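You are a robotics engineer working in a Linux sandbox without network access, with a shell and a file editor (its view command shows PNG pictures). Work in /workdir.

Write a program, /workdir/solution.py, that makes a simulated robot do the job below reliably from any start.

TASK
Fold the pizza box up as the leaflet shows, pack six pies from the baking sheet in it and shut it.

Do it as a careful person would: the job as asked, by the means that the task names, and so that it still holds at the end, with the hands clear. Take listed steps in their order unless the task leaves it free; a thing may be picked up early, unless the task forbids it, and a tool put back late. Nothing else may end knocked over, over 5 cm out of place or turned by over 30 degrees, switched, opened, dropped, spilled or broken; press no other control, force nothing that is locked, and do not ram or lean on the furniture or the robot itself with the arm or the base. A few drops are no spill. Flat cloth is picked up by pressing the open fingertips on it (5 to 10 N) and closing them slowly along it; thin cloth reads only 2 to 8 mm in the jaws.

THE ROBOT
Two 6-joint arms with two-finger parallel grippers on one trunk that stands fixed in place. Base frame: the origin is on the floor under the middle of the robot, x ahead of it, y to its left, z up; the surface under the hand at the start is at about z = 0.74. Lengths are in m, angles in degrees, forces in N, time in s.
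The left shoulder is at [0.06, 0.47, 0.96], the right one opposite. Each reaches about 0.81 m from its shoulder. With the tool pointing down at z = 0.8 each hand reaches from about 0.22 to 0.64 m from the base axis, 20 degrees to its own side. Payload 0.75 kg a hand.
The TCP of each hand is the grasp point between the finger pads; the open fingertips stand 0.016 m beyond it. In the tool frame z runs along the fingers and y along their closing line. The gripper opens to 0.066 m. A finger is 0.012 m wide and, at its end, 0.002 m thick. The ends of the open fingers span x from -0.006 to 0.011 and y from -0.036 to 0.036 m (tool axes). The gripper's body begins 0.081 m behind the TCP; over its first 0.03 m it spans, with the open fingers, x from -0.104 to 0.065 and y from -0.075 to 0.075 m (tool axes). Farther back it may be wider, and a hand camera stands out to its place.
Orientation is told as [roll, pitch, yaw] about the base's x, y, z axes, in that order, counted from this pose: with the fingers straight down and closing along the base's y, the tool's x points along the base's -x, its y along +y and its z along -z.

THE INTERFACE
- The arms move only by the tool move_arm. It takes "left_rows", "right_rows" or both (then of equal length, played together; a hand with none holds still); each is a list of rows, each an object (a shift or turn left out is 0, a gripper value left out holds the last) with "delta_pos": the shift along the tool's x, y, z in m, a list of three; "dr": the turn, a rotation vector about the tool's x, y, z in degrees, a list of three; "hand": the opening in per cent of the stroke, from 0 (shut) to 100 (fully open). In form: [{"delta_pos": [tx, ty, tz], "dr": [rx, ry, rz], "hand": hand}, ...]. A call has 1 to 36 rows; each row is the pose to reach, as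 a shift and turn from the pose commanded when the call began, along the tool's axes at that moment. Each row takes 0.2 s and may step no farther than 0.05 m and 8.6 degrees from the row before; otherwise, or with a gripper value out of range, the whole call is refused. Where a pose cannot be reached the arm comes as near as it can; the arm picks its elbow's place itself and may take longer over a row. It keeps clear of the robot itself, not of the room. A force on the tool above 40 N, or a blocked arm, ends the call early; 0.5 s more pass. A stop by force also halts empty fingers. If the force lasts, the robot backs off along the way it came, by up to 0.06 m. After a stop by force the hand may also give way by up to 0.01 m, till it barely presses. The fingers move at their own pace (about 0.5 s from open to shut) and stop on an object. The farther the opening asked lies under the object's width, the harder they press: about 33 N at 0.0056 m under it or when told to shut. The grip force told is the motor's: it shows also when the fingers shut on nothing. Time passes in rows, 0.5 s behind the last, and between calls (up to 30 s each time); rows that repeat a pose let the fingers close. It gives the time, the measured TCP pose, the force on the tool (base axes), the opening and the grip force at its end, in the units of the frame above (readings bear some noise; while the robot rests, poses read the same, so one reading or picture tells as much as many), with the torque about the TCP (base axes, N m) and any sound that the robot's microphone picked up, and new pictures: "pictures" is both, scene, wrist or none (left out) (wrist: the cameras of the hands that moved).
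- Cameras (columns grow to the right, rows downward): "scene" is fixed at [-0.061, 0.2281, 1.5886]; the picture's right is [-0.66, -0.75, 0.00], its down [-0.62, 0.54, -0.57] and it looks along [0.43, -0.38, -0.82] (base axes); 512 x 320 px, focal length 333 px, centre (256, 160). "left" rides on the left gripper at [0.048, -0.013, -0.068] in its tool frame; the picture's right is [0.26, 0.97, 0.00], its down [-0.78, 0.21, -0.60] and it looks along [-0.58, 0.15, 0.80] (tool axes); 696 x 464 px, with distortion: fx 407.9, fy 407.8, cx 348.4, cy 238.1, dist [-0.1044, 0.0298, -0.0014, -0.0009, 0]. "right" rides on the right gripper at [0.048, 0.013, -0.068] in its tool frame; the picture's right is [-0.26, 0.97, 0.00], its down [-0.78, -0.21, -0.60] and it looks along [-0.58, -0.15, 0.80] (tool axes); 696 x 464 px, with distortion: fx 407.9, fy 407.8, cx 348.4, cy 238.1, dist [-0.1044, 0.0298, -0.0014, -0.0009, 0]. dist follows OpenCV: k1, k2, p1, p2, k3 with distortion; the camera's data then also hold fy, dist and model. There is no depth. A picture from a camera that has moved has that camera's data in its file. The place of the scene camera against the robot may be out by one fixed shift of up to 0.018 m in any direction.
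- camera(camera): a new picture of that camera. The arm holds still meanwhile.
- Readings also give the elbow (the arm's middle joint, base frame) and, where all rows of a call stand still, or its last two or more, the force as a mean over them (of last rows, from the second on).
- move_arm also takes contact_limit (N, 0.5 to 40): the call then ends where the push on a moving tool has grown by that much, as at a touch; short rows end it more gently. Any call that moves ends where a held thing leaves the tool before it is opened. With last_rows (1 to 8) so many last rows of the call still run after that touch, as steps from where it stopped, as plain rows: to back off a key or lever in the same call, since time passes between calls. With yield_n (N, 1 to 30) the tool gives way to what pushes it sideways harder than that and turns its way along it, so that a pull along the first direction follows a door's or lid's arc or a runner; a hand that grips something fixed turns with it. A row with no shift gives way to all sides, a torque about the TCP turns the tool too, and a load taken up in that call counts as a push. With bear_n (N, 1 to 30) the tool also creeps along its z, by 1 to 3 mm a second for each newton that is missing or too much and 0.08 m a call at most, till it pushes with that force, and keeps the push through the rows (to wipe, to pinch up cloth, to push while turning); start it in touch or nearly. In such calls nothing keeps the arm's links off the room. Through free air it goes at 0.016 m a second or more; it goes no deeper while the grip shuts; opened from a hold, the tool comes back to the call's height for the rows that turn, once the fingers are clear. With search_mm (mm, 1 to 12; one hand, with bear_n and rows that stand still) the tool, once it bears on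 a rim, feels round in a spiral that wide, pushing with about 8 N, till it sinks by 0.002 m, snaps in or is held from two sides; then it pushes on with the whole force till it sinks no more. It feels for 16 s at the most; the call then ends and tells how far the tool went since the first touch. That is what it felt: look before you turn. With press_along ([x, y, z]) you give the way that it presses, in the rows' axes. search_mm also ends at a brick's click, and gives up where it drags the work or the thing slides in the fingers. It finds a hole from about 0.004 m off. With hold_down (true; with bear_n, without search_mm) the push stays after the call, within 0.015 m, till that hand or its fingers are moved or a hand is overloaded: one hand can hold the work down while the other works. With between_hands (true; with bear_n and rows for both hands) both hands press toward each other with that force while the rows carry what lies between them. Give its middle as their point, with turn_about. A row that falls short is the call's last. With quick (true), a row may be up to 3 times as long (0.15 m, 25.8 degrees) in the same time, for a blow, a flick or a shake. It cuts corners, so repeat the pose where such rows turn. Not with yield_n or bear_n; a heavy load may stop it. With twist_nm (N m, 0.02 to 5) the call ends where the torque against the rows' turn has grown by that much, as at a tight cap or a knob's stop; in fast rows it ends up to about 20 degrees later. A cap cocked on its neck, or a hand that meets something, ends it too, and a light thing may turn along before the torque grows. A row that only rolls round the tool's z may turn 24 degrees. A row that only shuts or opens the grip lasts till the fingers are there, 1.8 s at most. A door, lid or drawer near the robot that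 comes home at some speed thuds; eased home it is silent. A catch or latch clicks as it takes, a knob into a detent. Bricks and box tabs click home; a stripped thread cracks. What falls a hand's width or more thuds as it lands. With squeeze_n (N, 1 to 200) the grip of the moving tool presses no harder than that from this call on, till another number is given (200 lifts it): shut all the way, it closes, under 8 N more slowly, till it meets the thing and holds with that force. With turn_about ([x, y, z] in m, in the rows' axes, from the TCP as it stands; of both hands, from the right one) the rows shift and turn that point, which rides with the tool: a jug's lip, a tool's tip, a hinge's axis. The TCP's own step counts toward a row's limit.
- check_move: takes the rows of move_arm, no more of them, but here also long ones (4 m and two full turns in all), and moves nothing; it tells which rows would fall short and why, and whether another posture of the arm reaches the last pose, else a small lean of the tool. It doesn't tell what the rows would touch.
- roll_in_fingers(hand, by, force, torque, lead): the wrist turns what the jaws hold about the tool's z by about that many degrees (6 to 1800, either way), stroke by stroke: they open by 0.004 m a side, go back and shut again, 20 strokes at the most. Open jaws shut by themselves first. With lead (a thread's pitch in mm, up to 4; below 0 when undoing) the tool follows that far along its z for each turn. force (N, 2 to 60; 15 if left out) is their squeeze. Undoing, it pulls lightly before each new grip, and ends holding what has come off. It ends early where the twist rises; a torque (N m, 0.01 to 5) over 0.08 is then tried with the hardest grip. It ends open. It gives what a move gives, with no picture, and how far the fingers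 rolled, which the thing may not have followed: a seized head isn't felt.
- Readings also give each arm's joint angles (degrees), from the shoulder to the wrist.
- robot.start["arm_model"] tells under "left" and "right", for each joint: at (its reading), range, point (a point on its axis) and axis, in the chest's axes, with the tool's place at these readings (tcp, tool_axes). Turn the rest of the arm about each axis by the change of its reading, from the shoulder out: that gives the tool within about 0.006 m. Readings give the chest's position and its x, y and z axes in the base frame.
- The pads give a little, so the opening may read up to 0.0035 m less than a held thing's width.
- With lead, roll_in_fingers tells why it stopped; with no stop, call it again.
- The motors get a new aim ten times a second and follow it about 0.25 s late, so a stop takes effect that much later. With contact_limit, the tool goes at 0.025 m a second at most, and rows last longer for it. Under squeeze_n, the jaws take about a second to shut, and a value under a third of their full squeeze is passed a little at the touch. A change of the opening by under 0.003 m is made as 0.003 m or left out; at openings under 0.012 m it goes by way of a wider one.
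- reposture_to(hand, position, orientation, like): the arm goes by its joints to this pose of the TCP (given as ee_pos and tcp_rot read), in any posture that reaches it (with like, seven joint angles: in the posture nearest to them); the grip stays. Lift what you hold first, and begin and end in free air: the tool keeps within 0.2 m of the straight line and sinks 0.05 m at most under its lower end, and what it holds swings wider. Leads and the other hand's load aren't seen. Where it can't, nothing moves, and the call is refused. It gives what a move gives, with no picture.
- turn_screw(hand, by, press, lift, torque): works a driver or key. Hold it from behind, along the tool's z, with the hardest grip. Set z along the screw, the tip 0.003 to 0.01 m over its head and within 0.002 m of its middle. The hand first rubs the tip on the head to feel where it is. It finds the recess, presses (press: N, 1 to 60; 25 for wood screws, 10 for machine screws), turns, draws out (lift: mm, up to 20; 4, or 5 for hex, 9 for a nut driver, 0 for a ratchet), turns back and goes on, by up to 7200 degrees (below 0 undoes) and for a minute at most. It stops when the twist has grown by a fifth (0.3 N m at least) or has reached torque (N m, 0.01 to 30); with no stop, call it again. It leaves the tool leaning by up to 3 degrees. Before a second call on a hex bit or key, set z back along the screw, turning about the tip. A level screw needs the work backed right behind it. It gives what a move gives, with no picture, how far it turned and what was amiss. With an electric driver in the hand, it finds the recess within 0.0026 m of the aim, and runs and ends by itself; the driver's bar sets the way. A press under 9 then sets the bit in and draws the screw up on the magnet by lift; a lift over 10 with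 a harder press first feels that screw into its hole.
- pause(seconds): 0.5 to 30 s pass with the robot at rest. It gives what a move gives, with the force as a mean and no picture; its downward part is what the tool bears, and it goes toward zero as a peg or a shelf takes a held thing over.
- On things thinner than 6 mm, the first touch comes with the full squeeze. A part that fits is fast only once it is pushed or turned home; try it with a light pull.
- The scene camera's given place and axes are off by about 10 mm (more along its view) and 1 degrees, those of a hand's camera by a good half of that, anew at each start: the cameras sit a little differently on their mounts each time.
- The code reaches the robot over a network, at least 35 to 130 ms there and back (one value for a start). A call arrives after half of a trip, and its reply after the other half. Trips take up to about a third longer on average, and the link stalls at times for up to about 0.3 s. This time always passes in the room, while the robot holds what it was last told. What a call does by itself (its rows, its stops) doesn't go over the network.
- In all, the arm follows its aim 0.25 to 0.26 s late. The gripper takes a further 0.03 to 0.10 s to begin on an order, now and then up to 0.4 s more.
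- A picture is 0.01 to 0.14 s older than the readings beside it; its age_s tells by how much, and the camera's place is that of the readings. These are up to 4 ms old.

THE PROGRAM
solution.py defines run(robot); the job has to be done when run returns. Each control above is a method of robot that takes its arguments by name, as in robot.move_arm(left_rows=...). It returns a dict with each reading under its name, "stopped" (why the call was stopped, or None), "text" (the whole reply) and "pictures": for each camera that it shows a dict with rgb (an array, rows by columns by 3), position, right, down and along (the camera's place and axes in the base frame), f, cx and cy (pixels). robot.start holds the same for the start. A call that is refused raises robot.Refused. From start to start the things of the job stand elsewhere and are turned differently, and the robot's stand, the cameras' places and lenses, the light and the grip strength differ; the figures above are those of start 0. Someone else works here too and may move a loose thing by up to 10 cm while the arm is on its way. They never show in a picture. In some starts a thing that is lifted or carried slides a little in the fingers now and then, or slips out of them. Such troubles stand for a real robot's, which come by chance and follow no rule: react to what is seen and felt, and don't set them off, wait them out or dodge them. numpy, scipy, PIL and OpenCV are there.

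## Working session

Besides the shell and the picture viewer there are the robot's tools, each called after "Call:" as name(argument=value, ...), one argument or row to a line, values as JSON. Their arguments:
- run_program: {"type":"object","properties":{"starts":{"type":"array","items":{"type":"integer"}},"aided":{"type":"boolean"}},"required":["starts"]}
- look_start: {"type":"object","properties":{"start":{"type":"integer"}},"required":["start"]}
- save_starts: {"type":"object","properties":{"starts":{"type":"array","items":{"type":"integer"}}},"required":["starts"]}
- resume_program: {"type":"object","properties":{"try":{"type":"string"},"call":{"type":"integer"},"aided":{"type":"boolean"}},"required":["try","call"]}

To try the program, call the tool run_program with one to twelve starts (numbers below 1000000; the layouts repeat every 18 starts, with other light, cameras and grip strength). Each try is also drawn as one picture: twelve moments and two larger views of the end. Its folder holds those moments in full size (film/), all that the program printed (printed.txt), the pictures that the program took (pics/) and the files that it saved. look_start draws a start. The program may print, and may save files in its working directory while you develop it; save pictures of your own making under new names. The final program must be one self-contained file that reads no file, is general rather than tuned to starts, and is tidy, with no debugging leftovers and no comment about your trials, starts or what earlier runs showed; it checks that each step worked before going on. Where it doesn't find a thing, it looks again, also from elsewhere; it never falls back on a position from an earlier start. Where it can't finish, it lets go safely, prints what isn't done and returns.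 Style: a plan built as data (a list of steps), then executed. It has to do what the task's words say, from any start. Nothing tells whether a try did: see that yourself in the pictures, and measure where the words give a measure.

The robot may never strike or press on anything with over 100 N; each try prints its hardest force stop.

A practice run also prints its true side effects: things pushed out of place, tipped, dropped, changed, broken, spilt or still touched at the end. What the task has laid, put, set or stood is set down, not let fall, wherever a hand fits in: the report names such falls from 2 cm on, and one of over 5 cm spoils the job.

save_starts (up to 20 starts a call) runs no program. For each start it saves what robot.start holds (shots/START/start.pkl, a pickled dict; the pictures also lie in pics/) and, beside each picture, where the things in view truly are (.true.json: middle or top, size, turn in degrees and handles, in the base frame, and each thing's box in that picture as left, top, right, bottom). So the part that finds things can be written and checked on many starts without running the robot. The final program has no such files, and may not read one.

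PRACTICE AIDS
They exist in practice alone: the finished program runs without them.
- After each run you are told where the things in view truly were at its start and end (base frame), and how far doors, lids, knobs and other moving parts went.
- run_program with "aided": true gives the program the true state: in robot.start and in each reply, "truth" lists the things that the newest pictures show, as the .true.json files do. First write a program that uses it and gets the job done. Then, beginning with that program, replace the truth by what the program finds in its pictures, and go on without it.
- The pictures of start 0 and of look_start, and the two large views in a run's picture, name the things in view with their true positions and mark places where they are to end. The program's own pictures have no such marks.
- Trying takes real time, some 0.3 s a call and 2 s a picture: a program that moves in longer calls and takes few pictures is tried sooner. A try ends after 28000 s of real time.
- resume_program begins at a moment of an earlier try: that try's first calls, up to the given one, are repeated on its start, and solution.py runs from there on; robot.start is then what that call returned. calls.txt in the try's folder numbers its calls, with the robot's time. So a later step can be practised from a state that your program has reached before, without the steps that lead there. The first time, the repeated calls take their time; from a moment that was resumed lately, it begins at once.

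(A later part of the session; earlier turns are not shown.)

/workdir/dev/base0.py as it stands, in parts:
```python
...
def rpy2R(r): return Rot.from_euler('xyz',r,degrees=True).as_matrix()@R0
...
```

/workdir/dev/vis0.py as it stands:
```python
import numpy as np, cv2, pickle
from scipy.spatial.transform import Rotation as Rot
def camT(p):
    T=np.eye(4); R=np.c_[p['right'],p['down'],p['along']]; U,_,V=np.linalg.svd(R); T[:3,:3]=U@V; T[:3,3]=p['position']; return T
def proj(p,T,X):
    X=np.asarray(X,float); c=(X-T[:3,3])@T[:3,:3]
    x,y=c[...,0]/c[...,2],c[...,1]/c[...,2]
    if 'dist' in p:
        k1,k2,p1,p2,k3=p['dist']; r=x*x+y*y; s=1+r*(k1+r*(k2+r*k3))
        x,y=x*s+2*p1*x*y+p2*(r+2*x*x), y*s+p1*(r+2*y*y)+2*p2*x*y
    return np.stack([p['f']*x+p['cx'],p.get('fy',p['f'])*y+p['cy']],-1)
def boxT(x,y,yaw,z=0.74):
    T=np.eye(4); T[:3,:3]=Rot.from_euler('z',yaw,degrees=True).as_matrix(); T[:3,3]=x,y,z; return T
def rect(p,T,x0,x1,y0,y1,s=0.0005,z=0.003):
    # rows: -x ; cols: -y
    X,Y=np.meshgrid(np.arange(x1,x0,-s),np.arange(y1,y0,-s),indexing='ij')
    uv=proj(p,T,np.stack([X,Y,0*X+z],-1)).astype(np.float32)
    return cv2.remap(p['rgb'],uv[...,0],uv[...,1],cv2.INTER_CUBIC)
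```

Call:
run_program(
  starts=[0,7,2],
  aided=true,
)

```text
start 0: the program ran to its end; ended at 41 s after 26 calls; force stops 0; side effects: none; picture: runs/003_start0/film.png
truly, at the start (base frame, m): pizza box middle [0.368, -0.277, 0.741], turned 178.0 degrees; pie middle [0.316, 0.184, 0.755], turned -74.0 degrees; pizza box inside top [0.368, -0.279, 0.743], turned 178.0 degrees; pie middle [0.413, 0.118, 0.755], turned 138.0 degrees; pie middle [0.479, 0.215, 0.755], turned -148.0 degrees; pie middle [0.331, 0.102, 0.755], turned 175.0 degrees; pie middle [0.494, 0.134, 0.755], turned 101.0 degrees; pie middle [0.397, 0.2, 0.755], turned -111.0 degrees; baking sheet middle [0.405, 0.159, 0.744], turned 101.0 degrees; pizza box front wall middle [0.373, -0.145, 0.741], turned to -0.0 degrees (shut 90.0, open 0.0); pizza box wall top middle [0.374, -0.116, 0.741], turned to -0.0 degrees (shut 90.0, open 0.0); pizza box right front ear middle [0.246, -0.14, 0.741], turned to -0.0 degrees (shut 90.0, open 0.0); pizza box inner wall middle [0.375, -0.088, 0.741], turned to 0.0 degrees (shut 90.0, open 0.0); pizza box right side middle [0.241, -0.273, 0.741], turned to 0.0 degrees (shut 90.0, open 0.0); pizza box left front ear middle [0.5, -0.149, 0.741], turned to -0.0 degrees (shut 90.0, open 0.0); pizza box left side middle [0.495, -0.281, 0.741], turned to 0.0 degrees (shut 90.0, open 0.0)
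truly, at the end (base frame, m): pizza box middle [0.368, -0.277, 0.741], turned 178.0 degrees; pie middle [0.316, 0.184, 0.755], turned -74.0 degrees; pizza box inside top [0.368, -0.279, 0.743], turned 178.0 degrees; pie middle [0.413, 0.118, 0.755], turned 138.0 degrees; pie middle [0.479, 0.215, 0.755], turned -148.0 degrees; pie middle [0.331, 0.102, 0.755], turned 175.0 degrees; pie middle [0.494, 0.134, 0.755], turned 101.0 degrees; pie middle [0.397, 0.2, 0.755], turned -111.0 degrees; pizza box front wall middle [0.373, -0.145, 0.741], turned to -0.0 degrees (shut 90.0, open 0.0); pizza box right side middle [0.241, -0.273, 0.741], turned to 0.0 degrees (shut 90.0, open 0.0); pizza box right front ear middle [0.246, -0.14, 0.741], turned to -0.0 degrees (shut 90.0, open 0.0); pizza box wall top middle [0.374, -0.116, 0.741], turned to -0.0 degrees (shut 90.0, open 0.0); pizza box inner wall middle [0.375, -0.088, 0.741], turned to 0.0 degrees (shut 90.0, open 0.0); pizza box left side middle [0.495, -0.281, 0.741], turned to 0.0 degrees (shut 90.0, open 0.0); pizza box back wall middle [0.364, -0.409, 0.741], turned to -0.0 degrees (shut 90.0, open 0.0); pizza box left front ear middle [0.5, -0.149, 0.741], turned to -0.0 degrees (shut 90.0, open 0.0)
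truly, parts that move: pizza box front wall turns from 90 (shut) to 0 (open) degrees: -0 at the start, -0 to -0 on the way, -0 at the end; pizza box wall top turns from 90 (shut) to 0 (open) degrees: -0 at the start, -0 to -0 on the way, -0 at the end; pizza box right front ear turns from 90 (shut) to 0 (open) degrees: -0 at the start, -0 to -0 on the way, -0 at the end; pizza box inner wall turns from 90 (shut) to 0 (open) degrees: 0 at the start, 0 to 0 on the way, 0 at the end; pizza box right side turns from 90 (shut) to 0 (open) degrees: 0 at the start, 0 to 0 on the way, 0 at the end; pizza box left front ear turns from 90 (shut) to 0 (open) degrees: -0 at the start, -0 to -0 on the way, -0 at the end; pizza box left side turns from 90 (shut) to 0 (open) degrees: 0 at the start, 0 to 0 on the way, 0 at the end; pizza box back wall turns from 90 (shut) to 0 (open) degrees: -0 at the start, -0 to -0 on the way, -0 at the end

start 7: the program ran to its end; ended at 44 s after 26 calls; force stops 0; side effects: none; picture: runs/003_start7/film.png
truly, at the start (base frame, m): pizza box middle [0.467, -0.282, 0.741], turned 166.0 degrees; pie middle [0.421, 0.079, 0.755], turned -76.0 degrees; pizza box inside top [0.467, -0.283, 0.743], turned 166.0 degrees; pie middle [0.501, 0.1, 0.755], turned -39.0 degrees; pie middle [0.602, 0.04, 0.755], turned 109.0 degrees; pie middle [0.441, -0.001, 0.755], turned 35.0 degrees; pie middle [0.582, 0.12, 0.755], turned -2.0 degrees; pie middle [0.522, 0.019, 0.755], turned 72.0 degrees; pizza box right front ear middle [0.377, -0.122, 0.741], turned to -0.0 degrees (shut 90.0, open 0.0); pizza box right side middle [0.344, -0.251, 0.741], turned to 0.0 degrees (shut 90.0, open 0.0); pizza box front wall middle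 [0.5, -0.153, 0.741], turned to -0.0 degrees (shut 90.0, open 0.0); pizza box wall top middle [0.507, -0.125, 0.741], turned to -0.0 degrees (shut 90.0, open 0.0); pizza box inner wall middle [0.514, -0.098, 0.741], turned to 0.0 degrees (shut 90.0, open 0.0); pizza box right back ear middle [0.312, -0.378, 0.741], turned to 0.0 degrees (shut 90.0, open 0.0); baking sheet middle [0.512, 0.06, 0.744], turned -76.0 degrees; pizza box back wall middle [0.435, -0.41, 0.741], turned to -0.0 degrees (shut 90.0, open 0.0)
truly, at the end (base frame, m): pizza box middle [0.467, -0.282, 0.741], turned 166.0 degrees; pie middle [0.421, 0.079, 0.755], turned -76.0 degrees; pizza box inside top [0.467, -0.283, 0.743], turned 166.0 degrees; pie middle [0.501, 0.1, 0.755], turned -39.0 degrees; pie middle [0.602, 0.04, 0.755], turned 109.0 degrees; pie middle [0.441, -0.001, 0.755], turned 35.0 degrees; pie middle [0.582, 0.12, 0.755], turned -2.0 degrees; pie middle [0.522, 0.019, 0.755], turned 72.0 degrees; pizza box right side middle [0.344, -0.251, 0.741], turned to 0.0 degrees (shut 90.0, open 0.0); pizza box right back ear middle [0.312, -0.378, 0.741], turned to 0.0 degrees (shut 90.0, open 0.0); pizza box right front ear middle [0.377, -0.122, 0.741], turned to -0.0 degrees (shut 90.0, open 0.0); pizza box back wall middle [0.435, -0.41, 0.741], turned to -0.0 degrees (shut 90.0, open 0.0); pizza box front wall middle [0.5, -0.153, 0.741], turned to -0.0 degrees (shut 90.0, open 0.0); pizza box wall top middle [0.507, -0.125, 0.741], turned to -0.0 degrees (shut 90.0, open 0.0); pizza box inner wall middle [0.514, -0.098, 0.741], turned to 0.0 degrees (shut 90.0, open 0.0); pizza box right lid wing middle [0.289, -0.508, 0.741], turned to 0.0 degrees (shut 90.0, open 0.0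)
truly, parts that move: pizza box right front ear turns from 90 (shut) to 0 (open) degrees: -0 at the start, -0 to -0 on the way, -0 at the end; pizza box right side turns from 90 (shut) to 0 (open) degrees: 0 at the start, 0 to 0 on the way, 0 at the end; pizza box front wall turns from 90 (shut) to 0 (open) degrees: -0 at the start, -0 to -0 on the way, -0 at the end; pizza box wall top turns from 90 (shut) to 0 (open) degrees: -0 at the start, -0 to -0 on the way, -0 at the end; pizza box inner wall turns from 90 (shut) to 0 (open) degrees: 0 at the start, 0 to 0 on the way, 0 at the end; pizza box right back ear turns from 90 (shut) to 0 (open) degrees: 0 at the start, 0 to 0 on the way, 0 at the end; pizza box back wall turns from 90 (shut) to 0 (open) degrees: -0 at the start, -0 to -0 on the way, -0 at the end; pizza box left side turns from 90 (shut) to 0 (open) degrees: 0 at the start, 0 to 0 on the way, 0 at the end

start 2: the program ran to its end; ended at 44 s after 26 calls; force stops 0; side effects: none; picture: runs/003_start2/film.png
truly, at the start (base frame, m): pizza box middle [0.45, -0.35, 0.741], turned 167.0 degrees; pie middle [0.624, 0.153, 0.755], turned -25.0 degrees; pizza box inside top [0.449, -0.352, 0.743], turned 167.0 degrees; pie middle [0.46, 0.178, 0.755], turned -99.0 degrees; pie middle [0.447, 0.096, 0.755], turned 12.0 degrees; pie middle [0.542, 0.165, 0.755], turned -62.0 degrees; pie middle [0.611, 0.071, 0.755], turned 86.0 degrees; pie middle [0.529, 0.083, 0.755], turned 49.0 degrees; pizza box right front ear middle [0.356, -0.192, 0.741], turned to -0.0 degrees (shut 90.0, open 0.0); pizza box front wall middle [0.48, -0.221, 0.741], turned to -0.0 degrees (shut 90.0, open 0.0); pizza box right side middle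 [0.326, -0.321, 0.741], turned to 0.0 degrees (shut 90.0, open 0.0); pizza box wall top middle [0.486, -0.193, 0.741], turned to -0.0 degrees (shut 90.0, open 0.0); pizza box inner wall middle [0.493, -0.166, 0.741], turned to 0.0 degrees (shut 90.0, open 0.0); pizza box left front ear middle [0.604, -0.25, 0.741], turned to -0.0 degrees (shut 90.0, open 0.0); pizza box right back ear middle [0.296, -0.45, 0.741], turned to 0.0 degrees (shut 90.0, open 0.0); pizza box left side middle [0.574, -0.379, 0.741], turned to 0.0 degrees (shut 90.0, open 0.0)
truly, at the end (base frame, m): pizza box middle [0.45, -0.35, 0.741], turned 167.0 degrees; pie middle [0.624, 0.153, 0.755], turned -25.0 degrees; pizza box inside top [0.449, -0.352, 0.743], turned 167.0 degrees; pie middle [0.46, 0.178, 0.755], turned -99.0 degrees; pie middle [0.447, 0.096, 0.755], turned 12.0 degrees; pie middle [0.542, 0.165, 0.755], turned -62.0 degrees; pie middle [0.611, 0.071, 0.755], turned 86.0 degrees; pie middle [0.529, 0.083, 0.755], turned 49.0 degrees; pizza box right side middle [0.326, -0.321, 0.741], turned to 0.0 degrees (shut 90.0, open 0.0); pizza box front wall middle [0.48, -0.221, 0.741], turned to -0.0 degrees (shut 90.0, open 0.0); pizza box right front ear middle [0.356, -0.192, 0.741], turned to -0.0 degrees (shut 90.0, open 0.0); pizza box wall top middle [0.486, -0.193, 0.741], turned to -0.0 degrees (shut 90.0, open 0.0); pizza box inner wall middle [0.493, -0.166, 0.741], turned to 0.0 degrees (shut 90.0, open 0.0); pizza box back wall middle [0.42, -0.479, 0.741], turned to -0.0 degrees (shut 90.0, open 0.0); pizza box right back ear middle [0.296, -0.45, 0.741], turned to 0.0 degrees (shut 90.0, open 0.0); pizza box left side middle [0.574, -0.379, 0.741], turned to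 0.0 degrees (shut 90.0, open 0.0)
truly, parts that move: pizza box right front ear turns from 90 (shut) to 0 (open) degrees: -0 at the start, -0 to -0 on the way, -0 at the end; pizza box front wall turns from 90 (shut) to 0 (open) degrees: -0 at the start, -0 to -0 on the way, -0 at the end; pizza box right side turns from 90 (shut) to 0 (open) degrees: 0 at the start, 0 to 0 on the way, 0 at the end; pizza box wall top turns from 90 (shut) to 0 (open) degrees: -0 at the start, -0 to -0 on the way, -0 at the end; pizza box inner wall turns from 90 (shut) to 0 (open) degrees: 0 at the start, 0 to 0 on the way, 0 at the end; pizza box left front ear turns from 90 (shut) to 0 (open) degrees: -0 at the start, -0 to -0 on the way, -0 at the end; pizza box right back ear turns from 90 (shut) to 0 (open) degrees: 0 at the start, 0 to 0 on the way, 0 at the end; pizza box left side turns from 90 (shut) to 0 (open) degrees: 0 at the start, 0 to 0 on the way, 0 at the end
```

```bash
cd /workdir; cat > dev/flat.py <<'EOF'
import sys; sys.path.insert(0,'/workdir/dev')
from vis0 import *
from scipy.optimize import least_squares
from scipy.ndimage import map_coordinates, gaussian_filter1d
H=[(0,212),(37,212),(40,215),(71,215),(74,212),(95,212),(98,164.6),(98,157.7),(104.5,157.7),(104.5,161.2),(141.5,161.2),(150.8,141),(150.8,103.3),(152.5,103.3),(152.5,-103.3),(150.8,-103.3),(150.8,-141),(141.5,-160.6),(104.5,-160.6),(101.6,-157.3),(97,-157.3),(97,-164),(106,-167),(115,-174),(124,-184),(133,-196),(140.5,-211),(140.5,-337.5),(99,-352),(97,-360.2),(92,-360.2),(81,-402.5),(0,-402.5)]
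OUT=np.array(H+[(-x,y) for x,y in H[-2:0:-1]])/1000
def samples(step=0.008):
    P=[];N=[]
    for a,b in zip(OUT,np.roll(OUT,-1,0)):
        l=np.linalg.norm(b-a)
        if l<0.012: continue
        d=(b-a)/l;n=max(1,int(l/step))
        for t in (np.arange(n)+.5)/n: P.append(a+(b-a)*t);N.append([-d[1],d[0]])
    return np.array(P),np.array(N)
SP,SN=samples()
segs=[((.1016,-.1),(.1016,.1)),((-.1016,-.1),(-.1016,.1)),((-.095,-.1066),(.095,-.1066)),((-.09,-.1573),(.09,-.1573)),((-.08,-.3602),(.08,-.3602)),((.097,-.17),(.097,-.34)),((-.097,-.17),(-.097,-.34)),((-.09,.1611),(.09,.1611)),((.04,.0998),(.072,.0998)),((-.04,.0998),(-.072,.0998))]
def upd(T,x):
    U=T.copy();U[:3,:3]=Rot.from_rotvec(x[:3]).as_matrix()@T[:3,:3];U[:3,3]+=x[3:];return U
def maps(p):
    im=p['rgb'].astype(np.float32); b=cv2.GaussianBlur(im,(0,0),1.0); R,G,B=b[...,0],b[...,1],b[...,2]
    y=(R-B)/(R+B+20); br=b.max(2)
    g=cv2.cvtColor(im,cv2.COLOR_RGB2GRAY); tex=cv2.blur(abs(g-cv2.GaussianBlur(g,(0,0),3)),(15,15))/(cv2.blur(g,(15,15))+30)
    tb=(tex>0.03)&(br>60)&(y<0.2)
    w=np.median(b[tb],0) if tb.sum()>500 else np.ones(3); w=w/w.mean()
    b=b/w; R,G,B=b[...,0],b[...,1],b[...,2]
    O=np.minimum(G-B,0.75*(R-B)); y=O/(G+B+20)
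    card=(y>0.085)&(R>G)&(br>50)
    lvl=np.median(br[card]) if card.sum()>100 else 150
    dark=cv2.morphologyEx(((br<0.42*lvl)&(y<0.085)).astype(np.uint8),cv2.MORPH_OPEN,np.ones((15,15)))
    return O,card,cv2.dilate(dark,np.ones((9,9)))>0,G
def samp(a,uv,order=1,cval=0): return map_coordinates(a,[uv[...,1],uv[...,0]],order=order,cval=cval)
def coarse(p,T,M):
    O,card,dark,_=M; s=0.004
    v=np.where(dark,0,np.where(card,1.,-1.)).astype(np.float32)
    X,Y=np.meshgrid(np.arange(-.3,.3,s),np.arange(-.56,.36,s)); 
    best=(-1e9,)
    for dz in (-0.025,-0.012,0,0.012):
      for a in np.radians(np.arange(-8,8.1,2)):
        U=upd(T,np.r_[0,0,a,0,0,dz]); W=np.dstack([X,Y,0*X]); ok=((W-U[:3,3])@U[:3,2]>0.6*np.linalg.norm(W-U[:3,3],axis=2))
        uv=proj(p,U,W).astype(np.float32); im=cv2.remap(v,uv[...,0],uv[...,1],cv2.INTER_LINEAR)*ok
        t=np.zeros((190,110),np.uint8); cv2.fillPoly(t,[np.round((OUT-[-.22,-.48])/s*16).astype(np.int32)],1,shift=4)
        r=cv2.matchTemplate(im.astype(np.float32),t.astype(np.float32),cv2.TM_CCORR); _,m,_,l=cv2.minMaxLoc(r)
        m=m/((im>0).sum()+1)
        if m>best[0]: best=(m,upd(U,np.r_[0,0,0,-(l[0]*s-.08),-(l[1]*s-.08),0]))
    return best[1]
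def refine(p,T,M,ranges=(14,9,5,3,3),draw=None):
    O,card,dark,G=M; T0=T.copy(); bad=dark.astype(np.float32)
    for rg in ranges:
        z=np.where(((T[:2,3]-SP)*SN).sum(1)>0,0.001,0.003)
        P=np.c_[SP,z]; N=np.c_[SN,0*z]; kind=np.zeros(len(P))
        if rg<=5:
            for a,b in segs:
                a,b=np.array(a),np.array(b);l=np.linalg.norm(b-a);d=(b-a)/l
                for t in (np.arange(int(l/.01))+.5)/int(l/.01):
                    P=np.r_[P,[np.r_[a+(b-a)*t,.003 if l>.05 else .002]]];N=np.r_[N,[[-d[1],d[0],0]]];kind=np.r_[kind,1]
        ok=(P-T[:3,3])@T[:3,2]>0.65*np.linalg.norm(P-T[:3,3],axis=1); P,N,kind=P[ok],N[ok],kind[ok]
        u=proj(p,T,P); t=proj(p,T,P+0.001*np.c_[-N[:,1],N[:,0],N[:,2]])-u; t/=np.linalg.norm(t,axis=1)[:,None]
        n=np.c_[t[:,1],-t[:,0]]; n*=np.sign(((proj(p,T,P+0.001*N)-u)*n).sum(1))[:,None]
        s=np.arange(-rg-6,rg+6.1,0.5); uv=u[:,None,None]+s[None,:,None,None]*n[:,None,None]+np.arange(-4,5,2)[None,None,:,None]*t[:,None,None]
        ok=samp(bad,uv,0,1).max((1,2))<.5
        e=-gaussian_filter1d(samp(O,uv).mean(2),2.5,axis=1,order=1); r=gaussian_filter1d(samp(G,uv).mean(2),5,axis=1,order=2)
        e=np.where(kind[:,None]>0,r*30,e); e[:,:11]=-1;e[:,-11:]=-1; i=e.argmax(1); k=np.arange(len(i))
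        ok&=(e[k,i]>0.7)&(i>11)&(i<len(s)-12)
        off=s[i]+0.25*(e[k,i-1]-e[k,np.minimum(i+1,len(s)-1)])/(e[k,i-1]+e[k,np.minimum(i+1,len(s)-1)]-2*e[k,i]-1e-9)
        q=(u+off[:,None]*n)[ok];P,n=P[ok],n[ok]
        f=lambda x:np.r_[((proj(p,upd(T,x),P)-q)*n).sum(1),x[:3]*3,x[3:]*10]
        r=least_squares(f,np.zeros(6),loss='cauchy',f_scale=max(rg/5,.6)); T=upd(T,r.x)
    C=np.linalg.inv(r.jac.T@r.jac)*0.25
    return T,len(P),np.median(abs(r.fun)),C
def overlay(p,T):
    im=p['rgb'].copy()
    P=np.c_[SP,0*SP[:,0]+.003];ok=(P-T[:3,3])@T[:3,2]>0.65*np.linalg.norm(P-T[:3,3],axis=1)
    for u in proj(p,T,P[ok]): cv2.circle(im,tuple(np.round(u).astype(int).tolist()),2,(0,0,255),-1)
    return im
if __name__=='__main__':
  BP=np.load('/workdir/dev/boxposes.npy'); np.set_printoptions(suppress=True,linewidth=150)
  for st in map(int,sys.argv[2:]):
    L=pickle.load(open(f'runs/{sys.argv[1]}_start{st}/log.pkl','rb')); B=boxT(*BP[st]); ims=[]; out=[]
    for o in L:
        p=o['pictures']['right']; T0=np.linalg.inv(B)@camT(p); M=maps(p)
        T=coarse(p,T0,M); T,n,e,C=refine(p,T,M)
        if st==int(sys.argv[2]): print(n,round(e,2),(np.sqrt(np.diag(C))[3:]*1000).round(1),((T[:3,3]-T0[:3,3])*1000).round(1),Rot.from_matrix(T[:3,:3]@T0[:3,:3].T).as_rotvec(degrees=True).round(2),o['right_joint angles'])
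        ims.append(cv2.resize(overlay(p,T),(348,232),interpolation=cv2.INTER_AREA))
        out.append(dict(T=B@T,T0=camT(p),C=C,n=n,e=e,q=o['right_joint angles'],pos=o['right_ee_pos'],rpy=o['right_tcp_rot'],cmd=o.get('cmd'),force=o['right_force'],mom=o['right_moment']))
    pickle.dump(out,open(f'dev/cal{st}.pkl','wb'))
    cv2.imwrite(f'pics/cal{st}.png',np.vstack([np.hstack(ims[i*4:i*4+4]) for i in range(6)])[...,::-1])
EOF
time python3 dev/flat.py 003 0 7 2
```

```text
150 0.31 [1.3 0.9 0.4] [ -3.5  -3.2 -14.3] [ 2.1   0.14 -1.41] [51.0, 10.9, 0.0, 76.9, -0.1, 93.0, 50.8]
99 0.46 [0.4 0.6 0.3] [ -2.2   0.2 -12.6] [ 1.21  0.28 -2.89] [38.5, 19.0, 0.0, 98.0, 15.9, 81.0, 33.4]
161 0.35 [0.2 0.4 0.3] [ -1.   -3.6 -14.1] [ 1.47  0.31 -2.47] [52.3, 25.2, 0.0, 83.2, 0.9, 91.2, 50.3]
52 0.3 [0.7 0.8 0.3] [ 38.8 -13.6  18.9] [ 7.41  4.51 -6.62] [32.5, 32.5, 0.0, 88.7, 0.5, 93.5, 27.4]
160 0.37 [1.  0.4 0.3] [ -4.3   4.7 -14.3] [ 1.21 -0.34 -2.37] [4.6, 3.6, 0.0, 105.2, -0.5, 95.5, -37.9]
179 0.31 [0.8 0.3 0.4] [ -1.9   3.7 -16.3] [ 1.76 -0.55 -2.39] [5.4, -9.3, 0.0, 120.0, -6.9, 80.3, -37.9]
56 0.13 [0.9 1.1 0.3] [ -7.6 -12.  -15.2] [ 2.61  0.19 -3.08] [43.4, 18.7, 0.0, 102.4, -6.8, 81.1, -42.0]
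101 0.27 [0.5 1.  0.4] [ -5.4  -0.1 -13.4] [ 1.76  0.32 -2.44] [16.4, 22.9, 0.0, 94.3, 10.1, 75.0, -77.9]
133 0.25 [0.6 0.5 0.4] [ -0.3   4.4 -15.3] [ 2.18  0.54 -2.38] [27.9, -18.4, 0.0, 130.9, -8.0, 59.1, -58.6]
144 0.23 [0.8 0.3 0.4] [  2.    0.1 -14.6] [ 1.99 -0.17 -2.17] [-2.9, -12.3, 0.0, 124.3, -8.5, 48.0, -129.9]
96 0.22 [0.6 0.2 0.4] [ -7.  -12.4  -7.2] [ 1.42 -0.98 -2.87] [5.9, 16.0, 0.0, 109.9, -1.1, 68.7, -124.8]
151 0.35 [0.8 0.8 0.4] [ -3.9   0.2 -16.2] [ 1.6   0.03 -2.14] [35.7, 9.5, 0.0, 96.6, -5.6, 92.1, -9.5]
115 0.29 [0.7 0.3 0.3] [  0.6   7.2 -13.1] [ 0.79 -0.09 -3.04] [9.7, 5.5, 0.0, 114.7, 17.0, 75.4, 4.5]
120 0.27 [0.5 0.2 0.4] [ -2.3  -3.3 -12.6] [ 1.33 -0.25 -2.56] [34.7, 11.8, 0.0, 113.9, 4.0, 70.4, 76.6]
161 0.36 [1.  0.4 0.3] [ 1.6 -7.9 -9.9] [ 2.33  0.8  -1.82] [46.7, 20.6, 0.0, 83.2, 4.3, 73.0, 90.6]
115 0.38 [0.6 0.7 0.3] [  6.8  -4.8 -13. ] [ 1.83  1.2  -2.59] [24.4, 17.4, 0.0, 96.2, 24.8, 56.1, 102.7]
164 0.22 [0.4 0.2 0.3] [  0.6  -5.3 -11.3] [ 1.61  0.02 -2.7 ] [32.5, 8.6, 0.0, 115.6, -5.0, 59.6, 125.3]
38 0.1 [1.1 0.6 0.3] [-58.8  13.3  18.5] [  1.21 -11.21  -2.53] [14.2, 23.6, 0.0, 98.6, 30.4, 63.1, 87.1]
51 0.17 [0.8 0.6 0.3] [  2.7 -10.6  -6.9] [ 1.89 -0.18 -3.74] [33.2, 4.4, 0.0, 131.9, 47.4, 18.5, 119.5]
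140 0.3 [0.9 0.3 0.2] [ -3.8  -0.2 -11.7] [ 1.37 -0.13 -2.29] [20.0, 13.2, 0.0, 93.8, 15.8, 94.3, 60.9]
130 0.23 [0.6 0.3 0.3] [ -1.4   0.4 -11.8] [ 1.46  0.29 -2.47] [25.0, 17.1, 0.0, 99.2, 5.5, 87.6, 22.6]
57 0.38 [0.5 0.5 0.2] [ -2.1   1.6 -12.7] [ 1.04  0.32 -3.04] [32.6, 23.5, 0.0, 100.5, 18.8, 76.6, 25.8]
150 0.28 [0.4 0.5 0.2] [ -2.7   1.  -14.5] [ 1.4   0.13 -2.44] [38.5, 13.1, 0.0, 92.7, 6.4, 90.1, 37.2]
136 0.29 [0.4 0.5 0.2] [ -2.9   0.6 -14.5] [ 1.35  0.03 -2.42] [38.5, 13.1, 0.0, 92.5, 6.3, 90.2, 37.2]
133 0.3 [0.4 0.6 0.2] [ -2.8   0.3 -14.4] [ 1.4   0.05 -2.41] [38.5, 13.1, 0.0, 92.5, 6.3, 90.3, 37.2]
128 0.32 [0.4 0.5 0.2] [ -2.5  -0.3 -14.4] [ 1.49  0.09 -2.45] [38.5, 13.1, 0.0, 92.5, 6.2, 90.3, 37.3]
136 0.28 [0.6 0.3 0.2] [ -0.3   0.4 -14.3] [ 1.41  0.54 -2.37] [38.6, 13.0, 0.0, 92.5, 6.2, 90.3, 37.3]
/workdir/dev/flat.py:40: RuntimeWarning: overflow encountered in cast
  uv=proj(p,U,W).astype(np.float32); im=cv2.remap(v,uv[...,0],uv[...,1],cv2.INTER_LINEAR)*ok

real	0m14.828s
user	0m14.840s
sys	0m0.138s
```

View /workdir/pics/cal2.png

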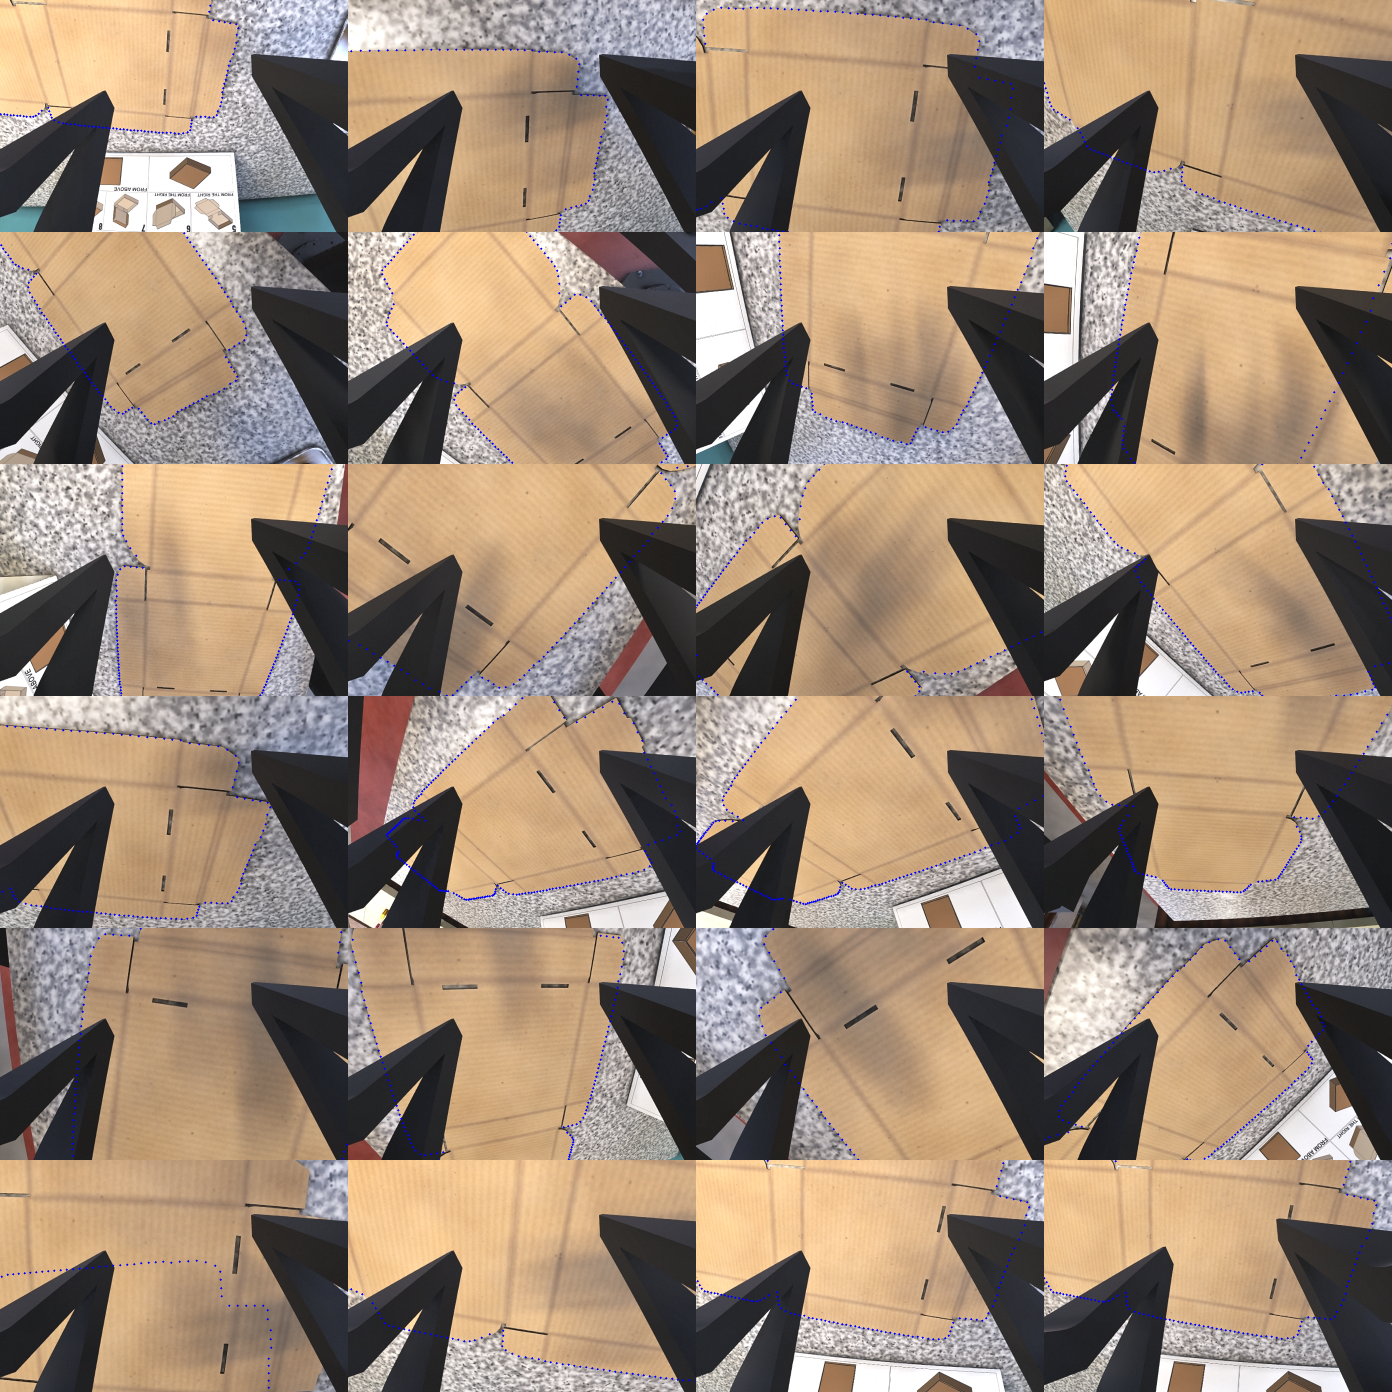

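```bash
cd /workdir; cat > dev/kin.py <<'EOF'
import sys; sys.path.insert(0,'/workdir/dev')
from vis0 import *
from base0 import rpy2R
from scipy.optimize import least_squares
np.set_printoptions(suppress=True,linewidth=170,precision=2)
J=[0,1,3,4,5,6]
def rotm(a,t):
    K=np.array([[0,-a[2],a[1]],[a[2],0,-a[0]],[-a[1],a[0],0]]);return np.eye(3)+np.sin(t)*K+(1-np.cos(t))*K@K
def mk(st,side):
    m=st['arm_model'][side]; o=np.array([0,0,.96])
    ax=np.array(m['axis'])[J]; ax/=np.linalg.norm(ax,axis=1)[:,None]
    T=np.eye(4);U,_,V=np.linalg.svd(np.array(m['tool_axes']).T);T[:3,:3]=U@V;T[:3,3]=m['tcp']+o
    return dict(at=np.array(m['at'])[J],pt=np.array(m['point'])[J]+o,ax=ax,T=T)
def fk(m,q):
    R=np.eye(3);t=np.zeros(3);P=[];A=[]
    for a,p,d in zip(m['ax'],m['pt'],np.radians(q-m['at'])):
        P.append(R@p+t);A.append(R@a);r=rotm(a,d);t=t+R@(p-r@p);R=R@r
    T=np.eye(4);T[:3,:3]=R;T[:3,3]=t
    return T@m['T'],np.array(P),np.array(A)
def upd(T,x):
    D=np.eye(4);D[:3,:3]=Rot.from_rotvec(x[:3],degrees=True).as_matrix();D[:3,3]=x[3:]/1000;return T@D
def grav(m,q):
    T,P,A=fk(m,q)
    ms=[(1,(P[1]+P[2])/2*.0+P[1]*.3+P[2]*.7,.79),(2,P[2]*.4+P[3]*.6,.32),(3,P[3]*.2+P[4]*.8,.41),(4,P[4]*.5+P[5]*.5,.115),(5,T[:3,3]-T[:3,2]*.11-T[:3,0]*.005,.6)]
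    return np.array([sum(np.cross(c-P[j],[0,0,-9.81*w])@A[j] for k,c,w in ms if k>=j) for j in range(6)])
if __name__=='__main__':
  for s in (0,7,2):
    st=pickle.load(open(f'shots/{s}/start.pkl','rb'));m=mk(st,'right')
    if s==0:
        T,P,A=fk(m,np.zeros(6));print(T.round(4),P*1000,A,sep='\n')
    D=pickle.load(open(f'dev/cal{s}.pkl','rb'))[:23]
    for d in D:
        d['q']=np.array(d['q'])[J];T=fk(m,d['q'])[0];d['fe']=(T[:3,3]-d['pos'])*1000;d['g']=grav(m,d['q'])
        d['X']=np.linalg.inv(T)@d['T0']
    print('fk err',np.abs([d['fe'] for d in D]).max(0))
    D=[d for d in D if d['n']>90]
    X=D[0]['X'];print(X[:3,3]*1000)
    for name,use in (('off',[0]),('off+sag',[0,1]),('off+sag+lash',[0,1,2])):
        def res(x,raw=False):
            r=[]
            for d in D:
                dq=x[6:12]+(1 in use)*x[12:18]*d['g']+(2 in use)*x[18:24]*np.tanh(d['g']/.05)
                T=upd(fk(m,d['q']+dq)[0]@d['X'],x[:6])
                e=np.r_[Rot.from_matrix(d['T'][:3,:3]@T[:3,:3].T).as_rotvec(degrees=True),(d['T'][:3,3]-T[:3,3])*1000]
                r.append(e if raw else e/[.2,.2,.2,1,1,1])
            return np.array(r) if raw else np.r_[np.ravel(r),x[:3]/1,x[3:6]/6,x[6:12]/3,x[12:18]/3,x[18:]/1]
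        x=least_squares(res,np.zeros(24),loss='soft_l1').x
        r=res(x,True);print(s,name,len(D),'med',np.median(abs(r),0),'max',abs(r).max(0));print('    cam',x[:6],'off',x[6:12],'sag',x[12:18],'lash',x[18:])
    if s==0:
        for d,e in zip(D,r): print(e,d['g'],'cmd-read',(d['cmd'][0]-d['pos'])*1000 if d['cmd'] else '')
EOF
python3 dev/kin.py
```

```text
[[ 1.   -0.   -0.    0.12]
 [ 0.    1.   -0.   -0.47]
 [ 0.    0.    1.    1.76]
 [ 0.    0.    0.    1.  ]]
[[  60.   -470.    912.  ]
 [  60.   -470.    960.  ]
 [ 119.53 -470.03 1260.01]
 [ 119.54 -469.97 1460.03]
 [ 119.55 -469.98 1560.07]
 [ 119.6  -470.03 1664.78]]
[[ 0.  0.  1.]
 [-0.  1.  0.]
 [-0.  1.  0.]
 [-0. -0.  1.]
 [-0.  1.  0.]
 [-0. -0.  1.]]
fk err [0.47 0.39 0.37]
[ 47.59  12.48 -66.89]
0 off 18 med [0.15 0.18 0.13 1.15 1.08 0.94] max [ 0.68  0.76  0.44  6.23 14.36  6.39]
    cam [-0.07  0.08  0.26  0.23 -5.62 12.98] off [-0.54 -0.48  0.61  1.76 -0.82  1.05] sag [0. 0. 0. 0. 0. 0.] lash [0. 0. 0. 0. 0. 0.]
0 off+sag 18 med [0.14 0.19 0.13 1.23 1.12 1.04] max [ 0.77  0.8   0.43  6.1  14.57  6.04]
    cam [-0.08  0.08  0.26  0.21 -5.62 13.22] off [-0.53 -0.54 -0.05  1.75 -0.77  1.06] sag [-0.    0.01  0.2  -0.08  0.18  0.67] lash [0. 0. 0. 0. 0. 0.]
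0 off+sag+lash 18 med [0.14 0.18 0.13 1.22 1.09 0.97] max [ 0.81  0.81  0.45  6.08 14.48  6.09]
    cam [-0.08  0.08  0.26  0.23 -5.63 13.19] off [-0.53 -0.49  0.06  1.74 -0.76  1.06] sag [ 0.    0.01  0.17 -0.36 -0.48  0.21] lash [ 0.   -0.05  0.01  0.04  0.12  0.51]
[ 0.38 -0.81  0.28 -6.08 -3.07 -1.56] [ 0.    5.87  3.62  0.02  0.01 -0.  ] cmd-read 
[-0.03 -0.05 -0.15 -0.18 -1.55 -0.44] [ 0.    6.08  3.06 -0.13 -0.16  0.  ] cmd-read [-4.08 -0.78 -3.76]
[ 0.   -0.22 -0.27 -1.09 -0.67 -1.68] [ 0.    6.8   3.24  0.01 -0.18 -0.01] cmd-read [ 0.31  0.99 -0.98]
[-0.18  0.18  0.01  1.14  1.19  0.96] [ 0.    4.73  3.19 -0.01 -0.22  0.01] cmd-read [ 0.41 -3.29  4.35]
[ 0.    0.07 -0.06  0.44  0.73  0.33] [ 0.    3.49  3.29  0.05 -0.09  0.  ] cmd-read [ 0.47 -2.15  2.08]
[ 0.33  0.18  0.29 -0.7  -5.59 -0.48] [ 0.    6.46  3.1  -0.11 -0.12  0.01] cmd-read [2.97 0.1  0.71]
[ 0.11  0.05 -0.13  0.52  0.66  0.95] [ 0.    2.69  3.43  0.04  0.1  -0.01] cmd-read [-2.22 -1.85 -0.38]
[-0.03  0.34  0.06  2.31 -0.54  1.19] [ 0.    3.42  3.53  0.04  0.18 -0.  ] cmd-read [ 1.9  -2.71  1.28]
[  0.23  -0.6   -0.07   0.21 -14.48   6.09] [ 0.    5.5   2.76 -0.01 -0.16  0.01] cmd-read [-0.1  -1.34  1.26]
[-0.17 -0.19  0.02 -1.46  1.   -0.97] [ 0.    5.43  3.31  0.05 -0.16 -0.  ] cmd-read [ 1.14 -0.08 -1.04]
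[-0.5   0.17 -0.13  1.3   1.83 -0.29] [ 0.    4.72  3.   -0.14 -0.14  0.01] cmd-read [-1.66 -3.22  1.93]
[ 0.02 -0.11  0.14 -1.5  -0.7  -0.64] [ 0.    5.12  2.77 -0.01 -0.16 -0.01] cmd-read [-0.43 -1.15 -1.55]
[ 0.81 -0.04  0.45 -1.48 -6.43  1.84] [ 0.    6.7   3.54 -0.01  0.03  0.  ] cmd-read [ 5.05  2.26 -2.43]
[ 0.4   0.61  0.14  4.25 -5.27 -2.01] [ 0.    6.29  3.42 -0.16  0.07  0.  ] cmd-read [ 1.11 -1.46  7.48]
[ 0.1   0.11 -0.03  0.51 -0.33  0.65] [ 0.    4.96  2.93  0.06 -0.06 -0.  ] cmd-read [ 0.17 -1.63  4.66]
[ 0.09 -0.08  0.06 -0.61 -0.54 -0.03] [ 0.    5.73  3.25 -0.13 -0.2  -0.01] cmd-read [ 1.14 -0.6  -0.83]
[0.13 0.45 0.07 1.68 0.24 1.32] [ 0.    5.87  3.02 -0.04 -0.21 -0.  ] cmd-read [-1.22 -2.04 -4.55]
[-0.14 -0.18 -0.15 -1.47  1.31 -1.44] [ 0.    5.8   3.33 -0.05 -0.14 -0.  ] cmd-read [-3.27 -0.35  6.97]
fk err [0.35 0.59 0.72]
[ 47.82  12.68 -67.22]
7 off 8 med [0.2  0.17 0.06 1.19 0.68 1.75] max [ 0.77  0.55  0.21  2.44 11.81  3.28]
    cam [-0.47 -0.15  0.03 -4.15  2.44  5.14] off [-0.98  0.44 -1.34  2.29  2.52  0.32] sag [0. 0. 0. 0. 0. 0.] lash [0. 0. 0. 0. 0. 0.]
7 off+sag 8 med [0.16 0.2  0.04 0.79 0.7  1.54] max [ 0.42  0.79  0.29  2.32 12.41  2.9 ]
    cam [-0.42 -0.22 -0.04 -4.21  2.6   5.08] off [-1.01  0.85 -3.08  2.46  2.46  0.21] sag [-0.   -0.08  0.56 -1.62  0.42 -0.07] lash [0. 0. 0. 0. 0. 0.]
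7 off+sag+lash 8 med [0.15 0.21 0.04 0.89 0.7  1.4 ] max [ 0.55  0.72  0.27  2.73 11.75  2.9 ]
    cam [-0.42 -0.25 -0.05 -4.45  2.96  4.48] off [-1.01  1.   -2.98  2.42  2.3   0.23] sag [ 0.   -0.12  0.62 -1.82  2.32 -0.03] lash [ 0.    0.11 -0.24  0.07 -0.34 -0.07]
fk err [0.56 0.54 0.49]
[ 47.53  12.65 -67.24]
2 off 18 med [0.14 0.27 0.1  1.35 1.43 1.46] max [0.78 0.54 0.3  3.15 9.43 4.11]
    cam [-0.09  0.39 -0.03 -2.15  2.77  5.22] off [ 0.84  0.06 -0.33 -1.91  0.85 -4.84] sag [0. 0. 0. 0. 0. 0.] lash [0. 0. 0. 0. 0. 0.]
2 off+sag 18 med [0.13 0.28 0.1  1.22 1.47 1.62] max [0.72 0.54 0.31 3.82 9.77 3.76]
    cam [-0.04  0.37 -0.05 -2.09  2.53  5.47] off [ 0.84 -0.23 -1.33 -1.9   0.91 -4.83] sag [-0.    0.04  0.32 -0.07  1.11  1.1 ] lash [0. 0. 0. 0. 0. 0.]
2 off+sag+lash 18 med [0.11 0.24 0.1  1.04 1.47 1.56] max [ 0.68  0.59  0.27  4.1  10.05  3.73]
    cam [-0.02  0.41 -0.04 -1.97  2.31  5.79] off [ 0.84 -0.3  -1.78 -1.98  0.94 -4.79] sag [-0.    0.05  0.51 -2.66  3.49  0.2 ] lash [-0.   -0.03 -0.17  0.34 -0.39  0.49]
```

```bash
cd /workdir; ls dev; cat > dev/fing.py <<'EOF'
from kin import *
ims=[]
for s in range(18):
  st=pickle.load(open(f'shots/{s}/start.pkl','rb'))
  for side in ('right',):
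    p=st['pictures'][side];T=np.eye(4);T[:3,:3]=rpy2R(st[side+'_tcp_rot']);T[:3,3]=st[side+'_ee_pos']
    X=np.linalg.inv(T)@camT(p)
    print(s,X[:3,3]*1000,Rot.from_matrix(X[:3,:3]).as_euler('xyz',degrees=True),p['f'],p['fy'],p['cx'],p['cy'],p['dist'][:2],p['rgb'].shape)
    w=st[side+'_gripper_width']/2
    row=[]
    for sg in (-1,1):
        P=np.array([[x,sg*y,.016] for x in (-.006,.006) for y in (w,w+.002)]);u=proj(p,X,P);c=np.round(u.mean(0)).astype(int)
        im=cv2.resize(cv2.getRectSubPix(p['rgb'],(100,100),(float(c[0]),float(c[1]))),None,fx=2,fy=2)
        im=(255*(im/255.)**.6).astype(np.uint8)
        for v in u: cv2.circle(im,tuple(np.round((v-c+50)*2).astype(int).tolist()),2,(0,255,0),-1)
        row.append(im)
    ims.append(np.hstack(row))
cv2.imwrite('pics/a.png',np.vstack([np.hstack(ims[i*3:i*3+3]) for i in range(4)])[...,::-1])
EOF
PYTHONPATH=dev python3 dev/fing.py
```

```text
L0.pkl
base0.py
boxposes.npy
cal0.pkl
cal2.pkl
cal7.pkl
flat.py
geo.py
kin.py
outl.py
vis0.pyTraceback (most recent call last):
  File "/workdir/dev/fing.py", line 1, in <module>
    from kin import *
  File "/workdir/dev/kin.py", line 2, in <module>
    from vis0 import *
  File "/workdir/dev/vis0.py", line 1, in <module>
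    import numpy as np, cv2, pickle
ModuleNotFoundError: No module named 'cv2'
```

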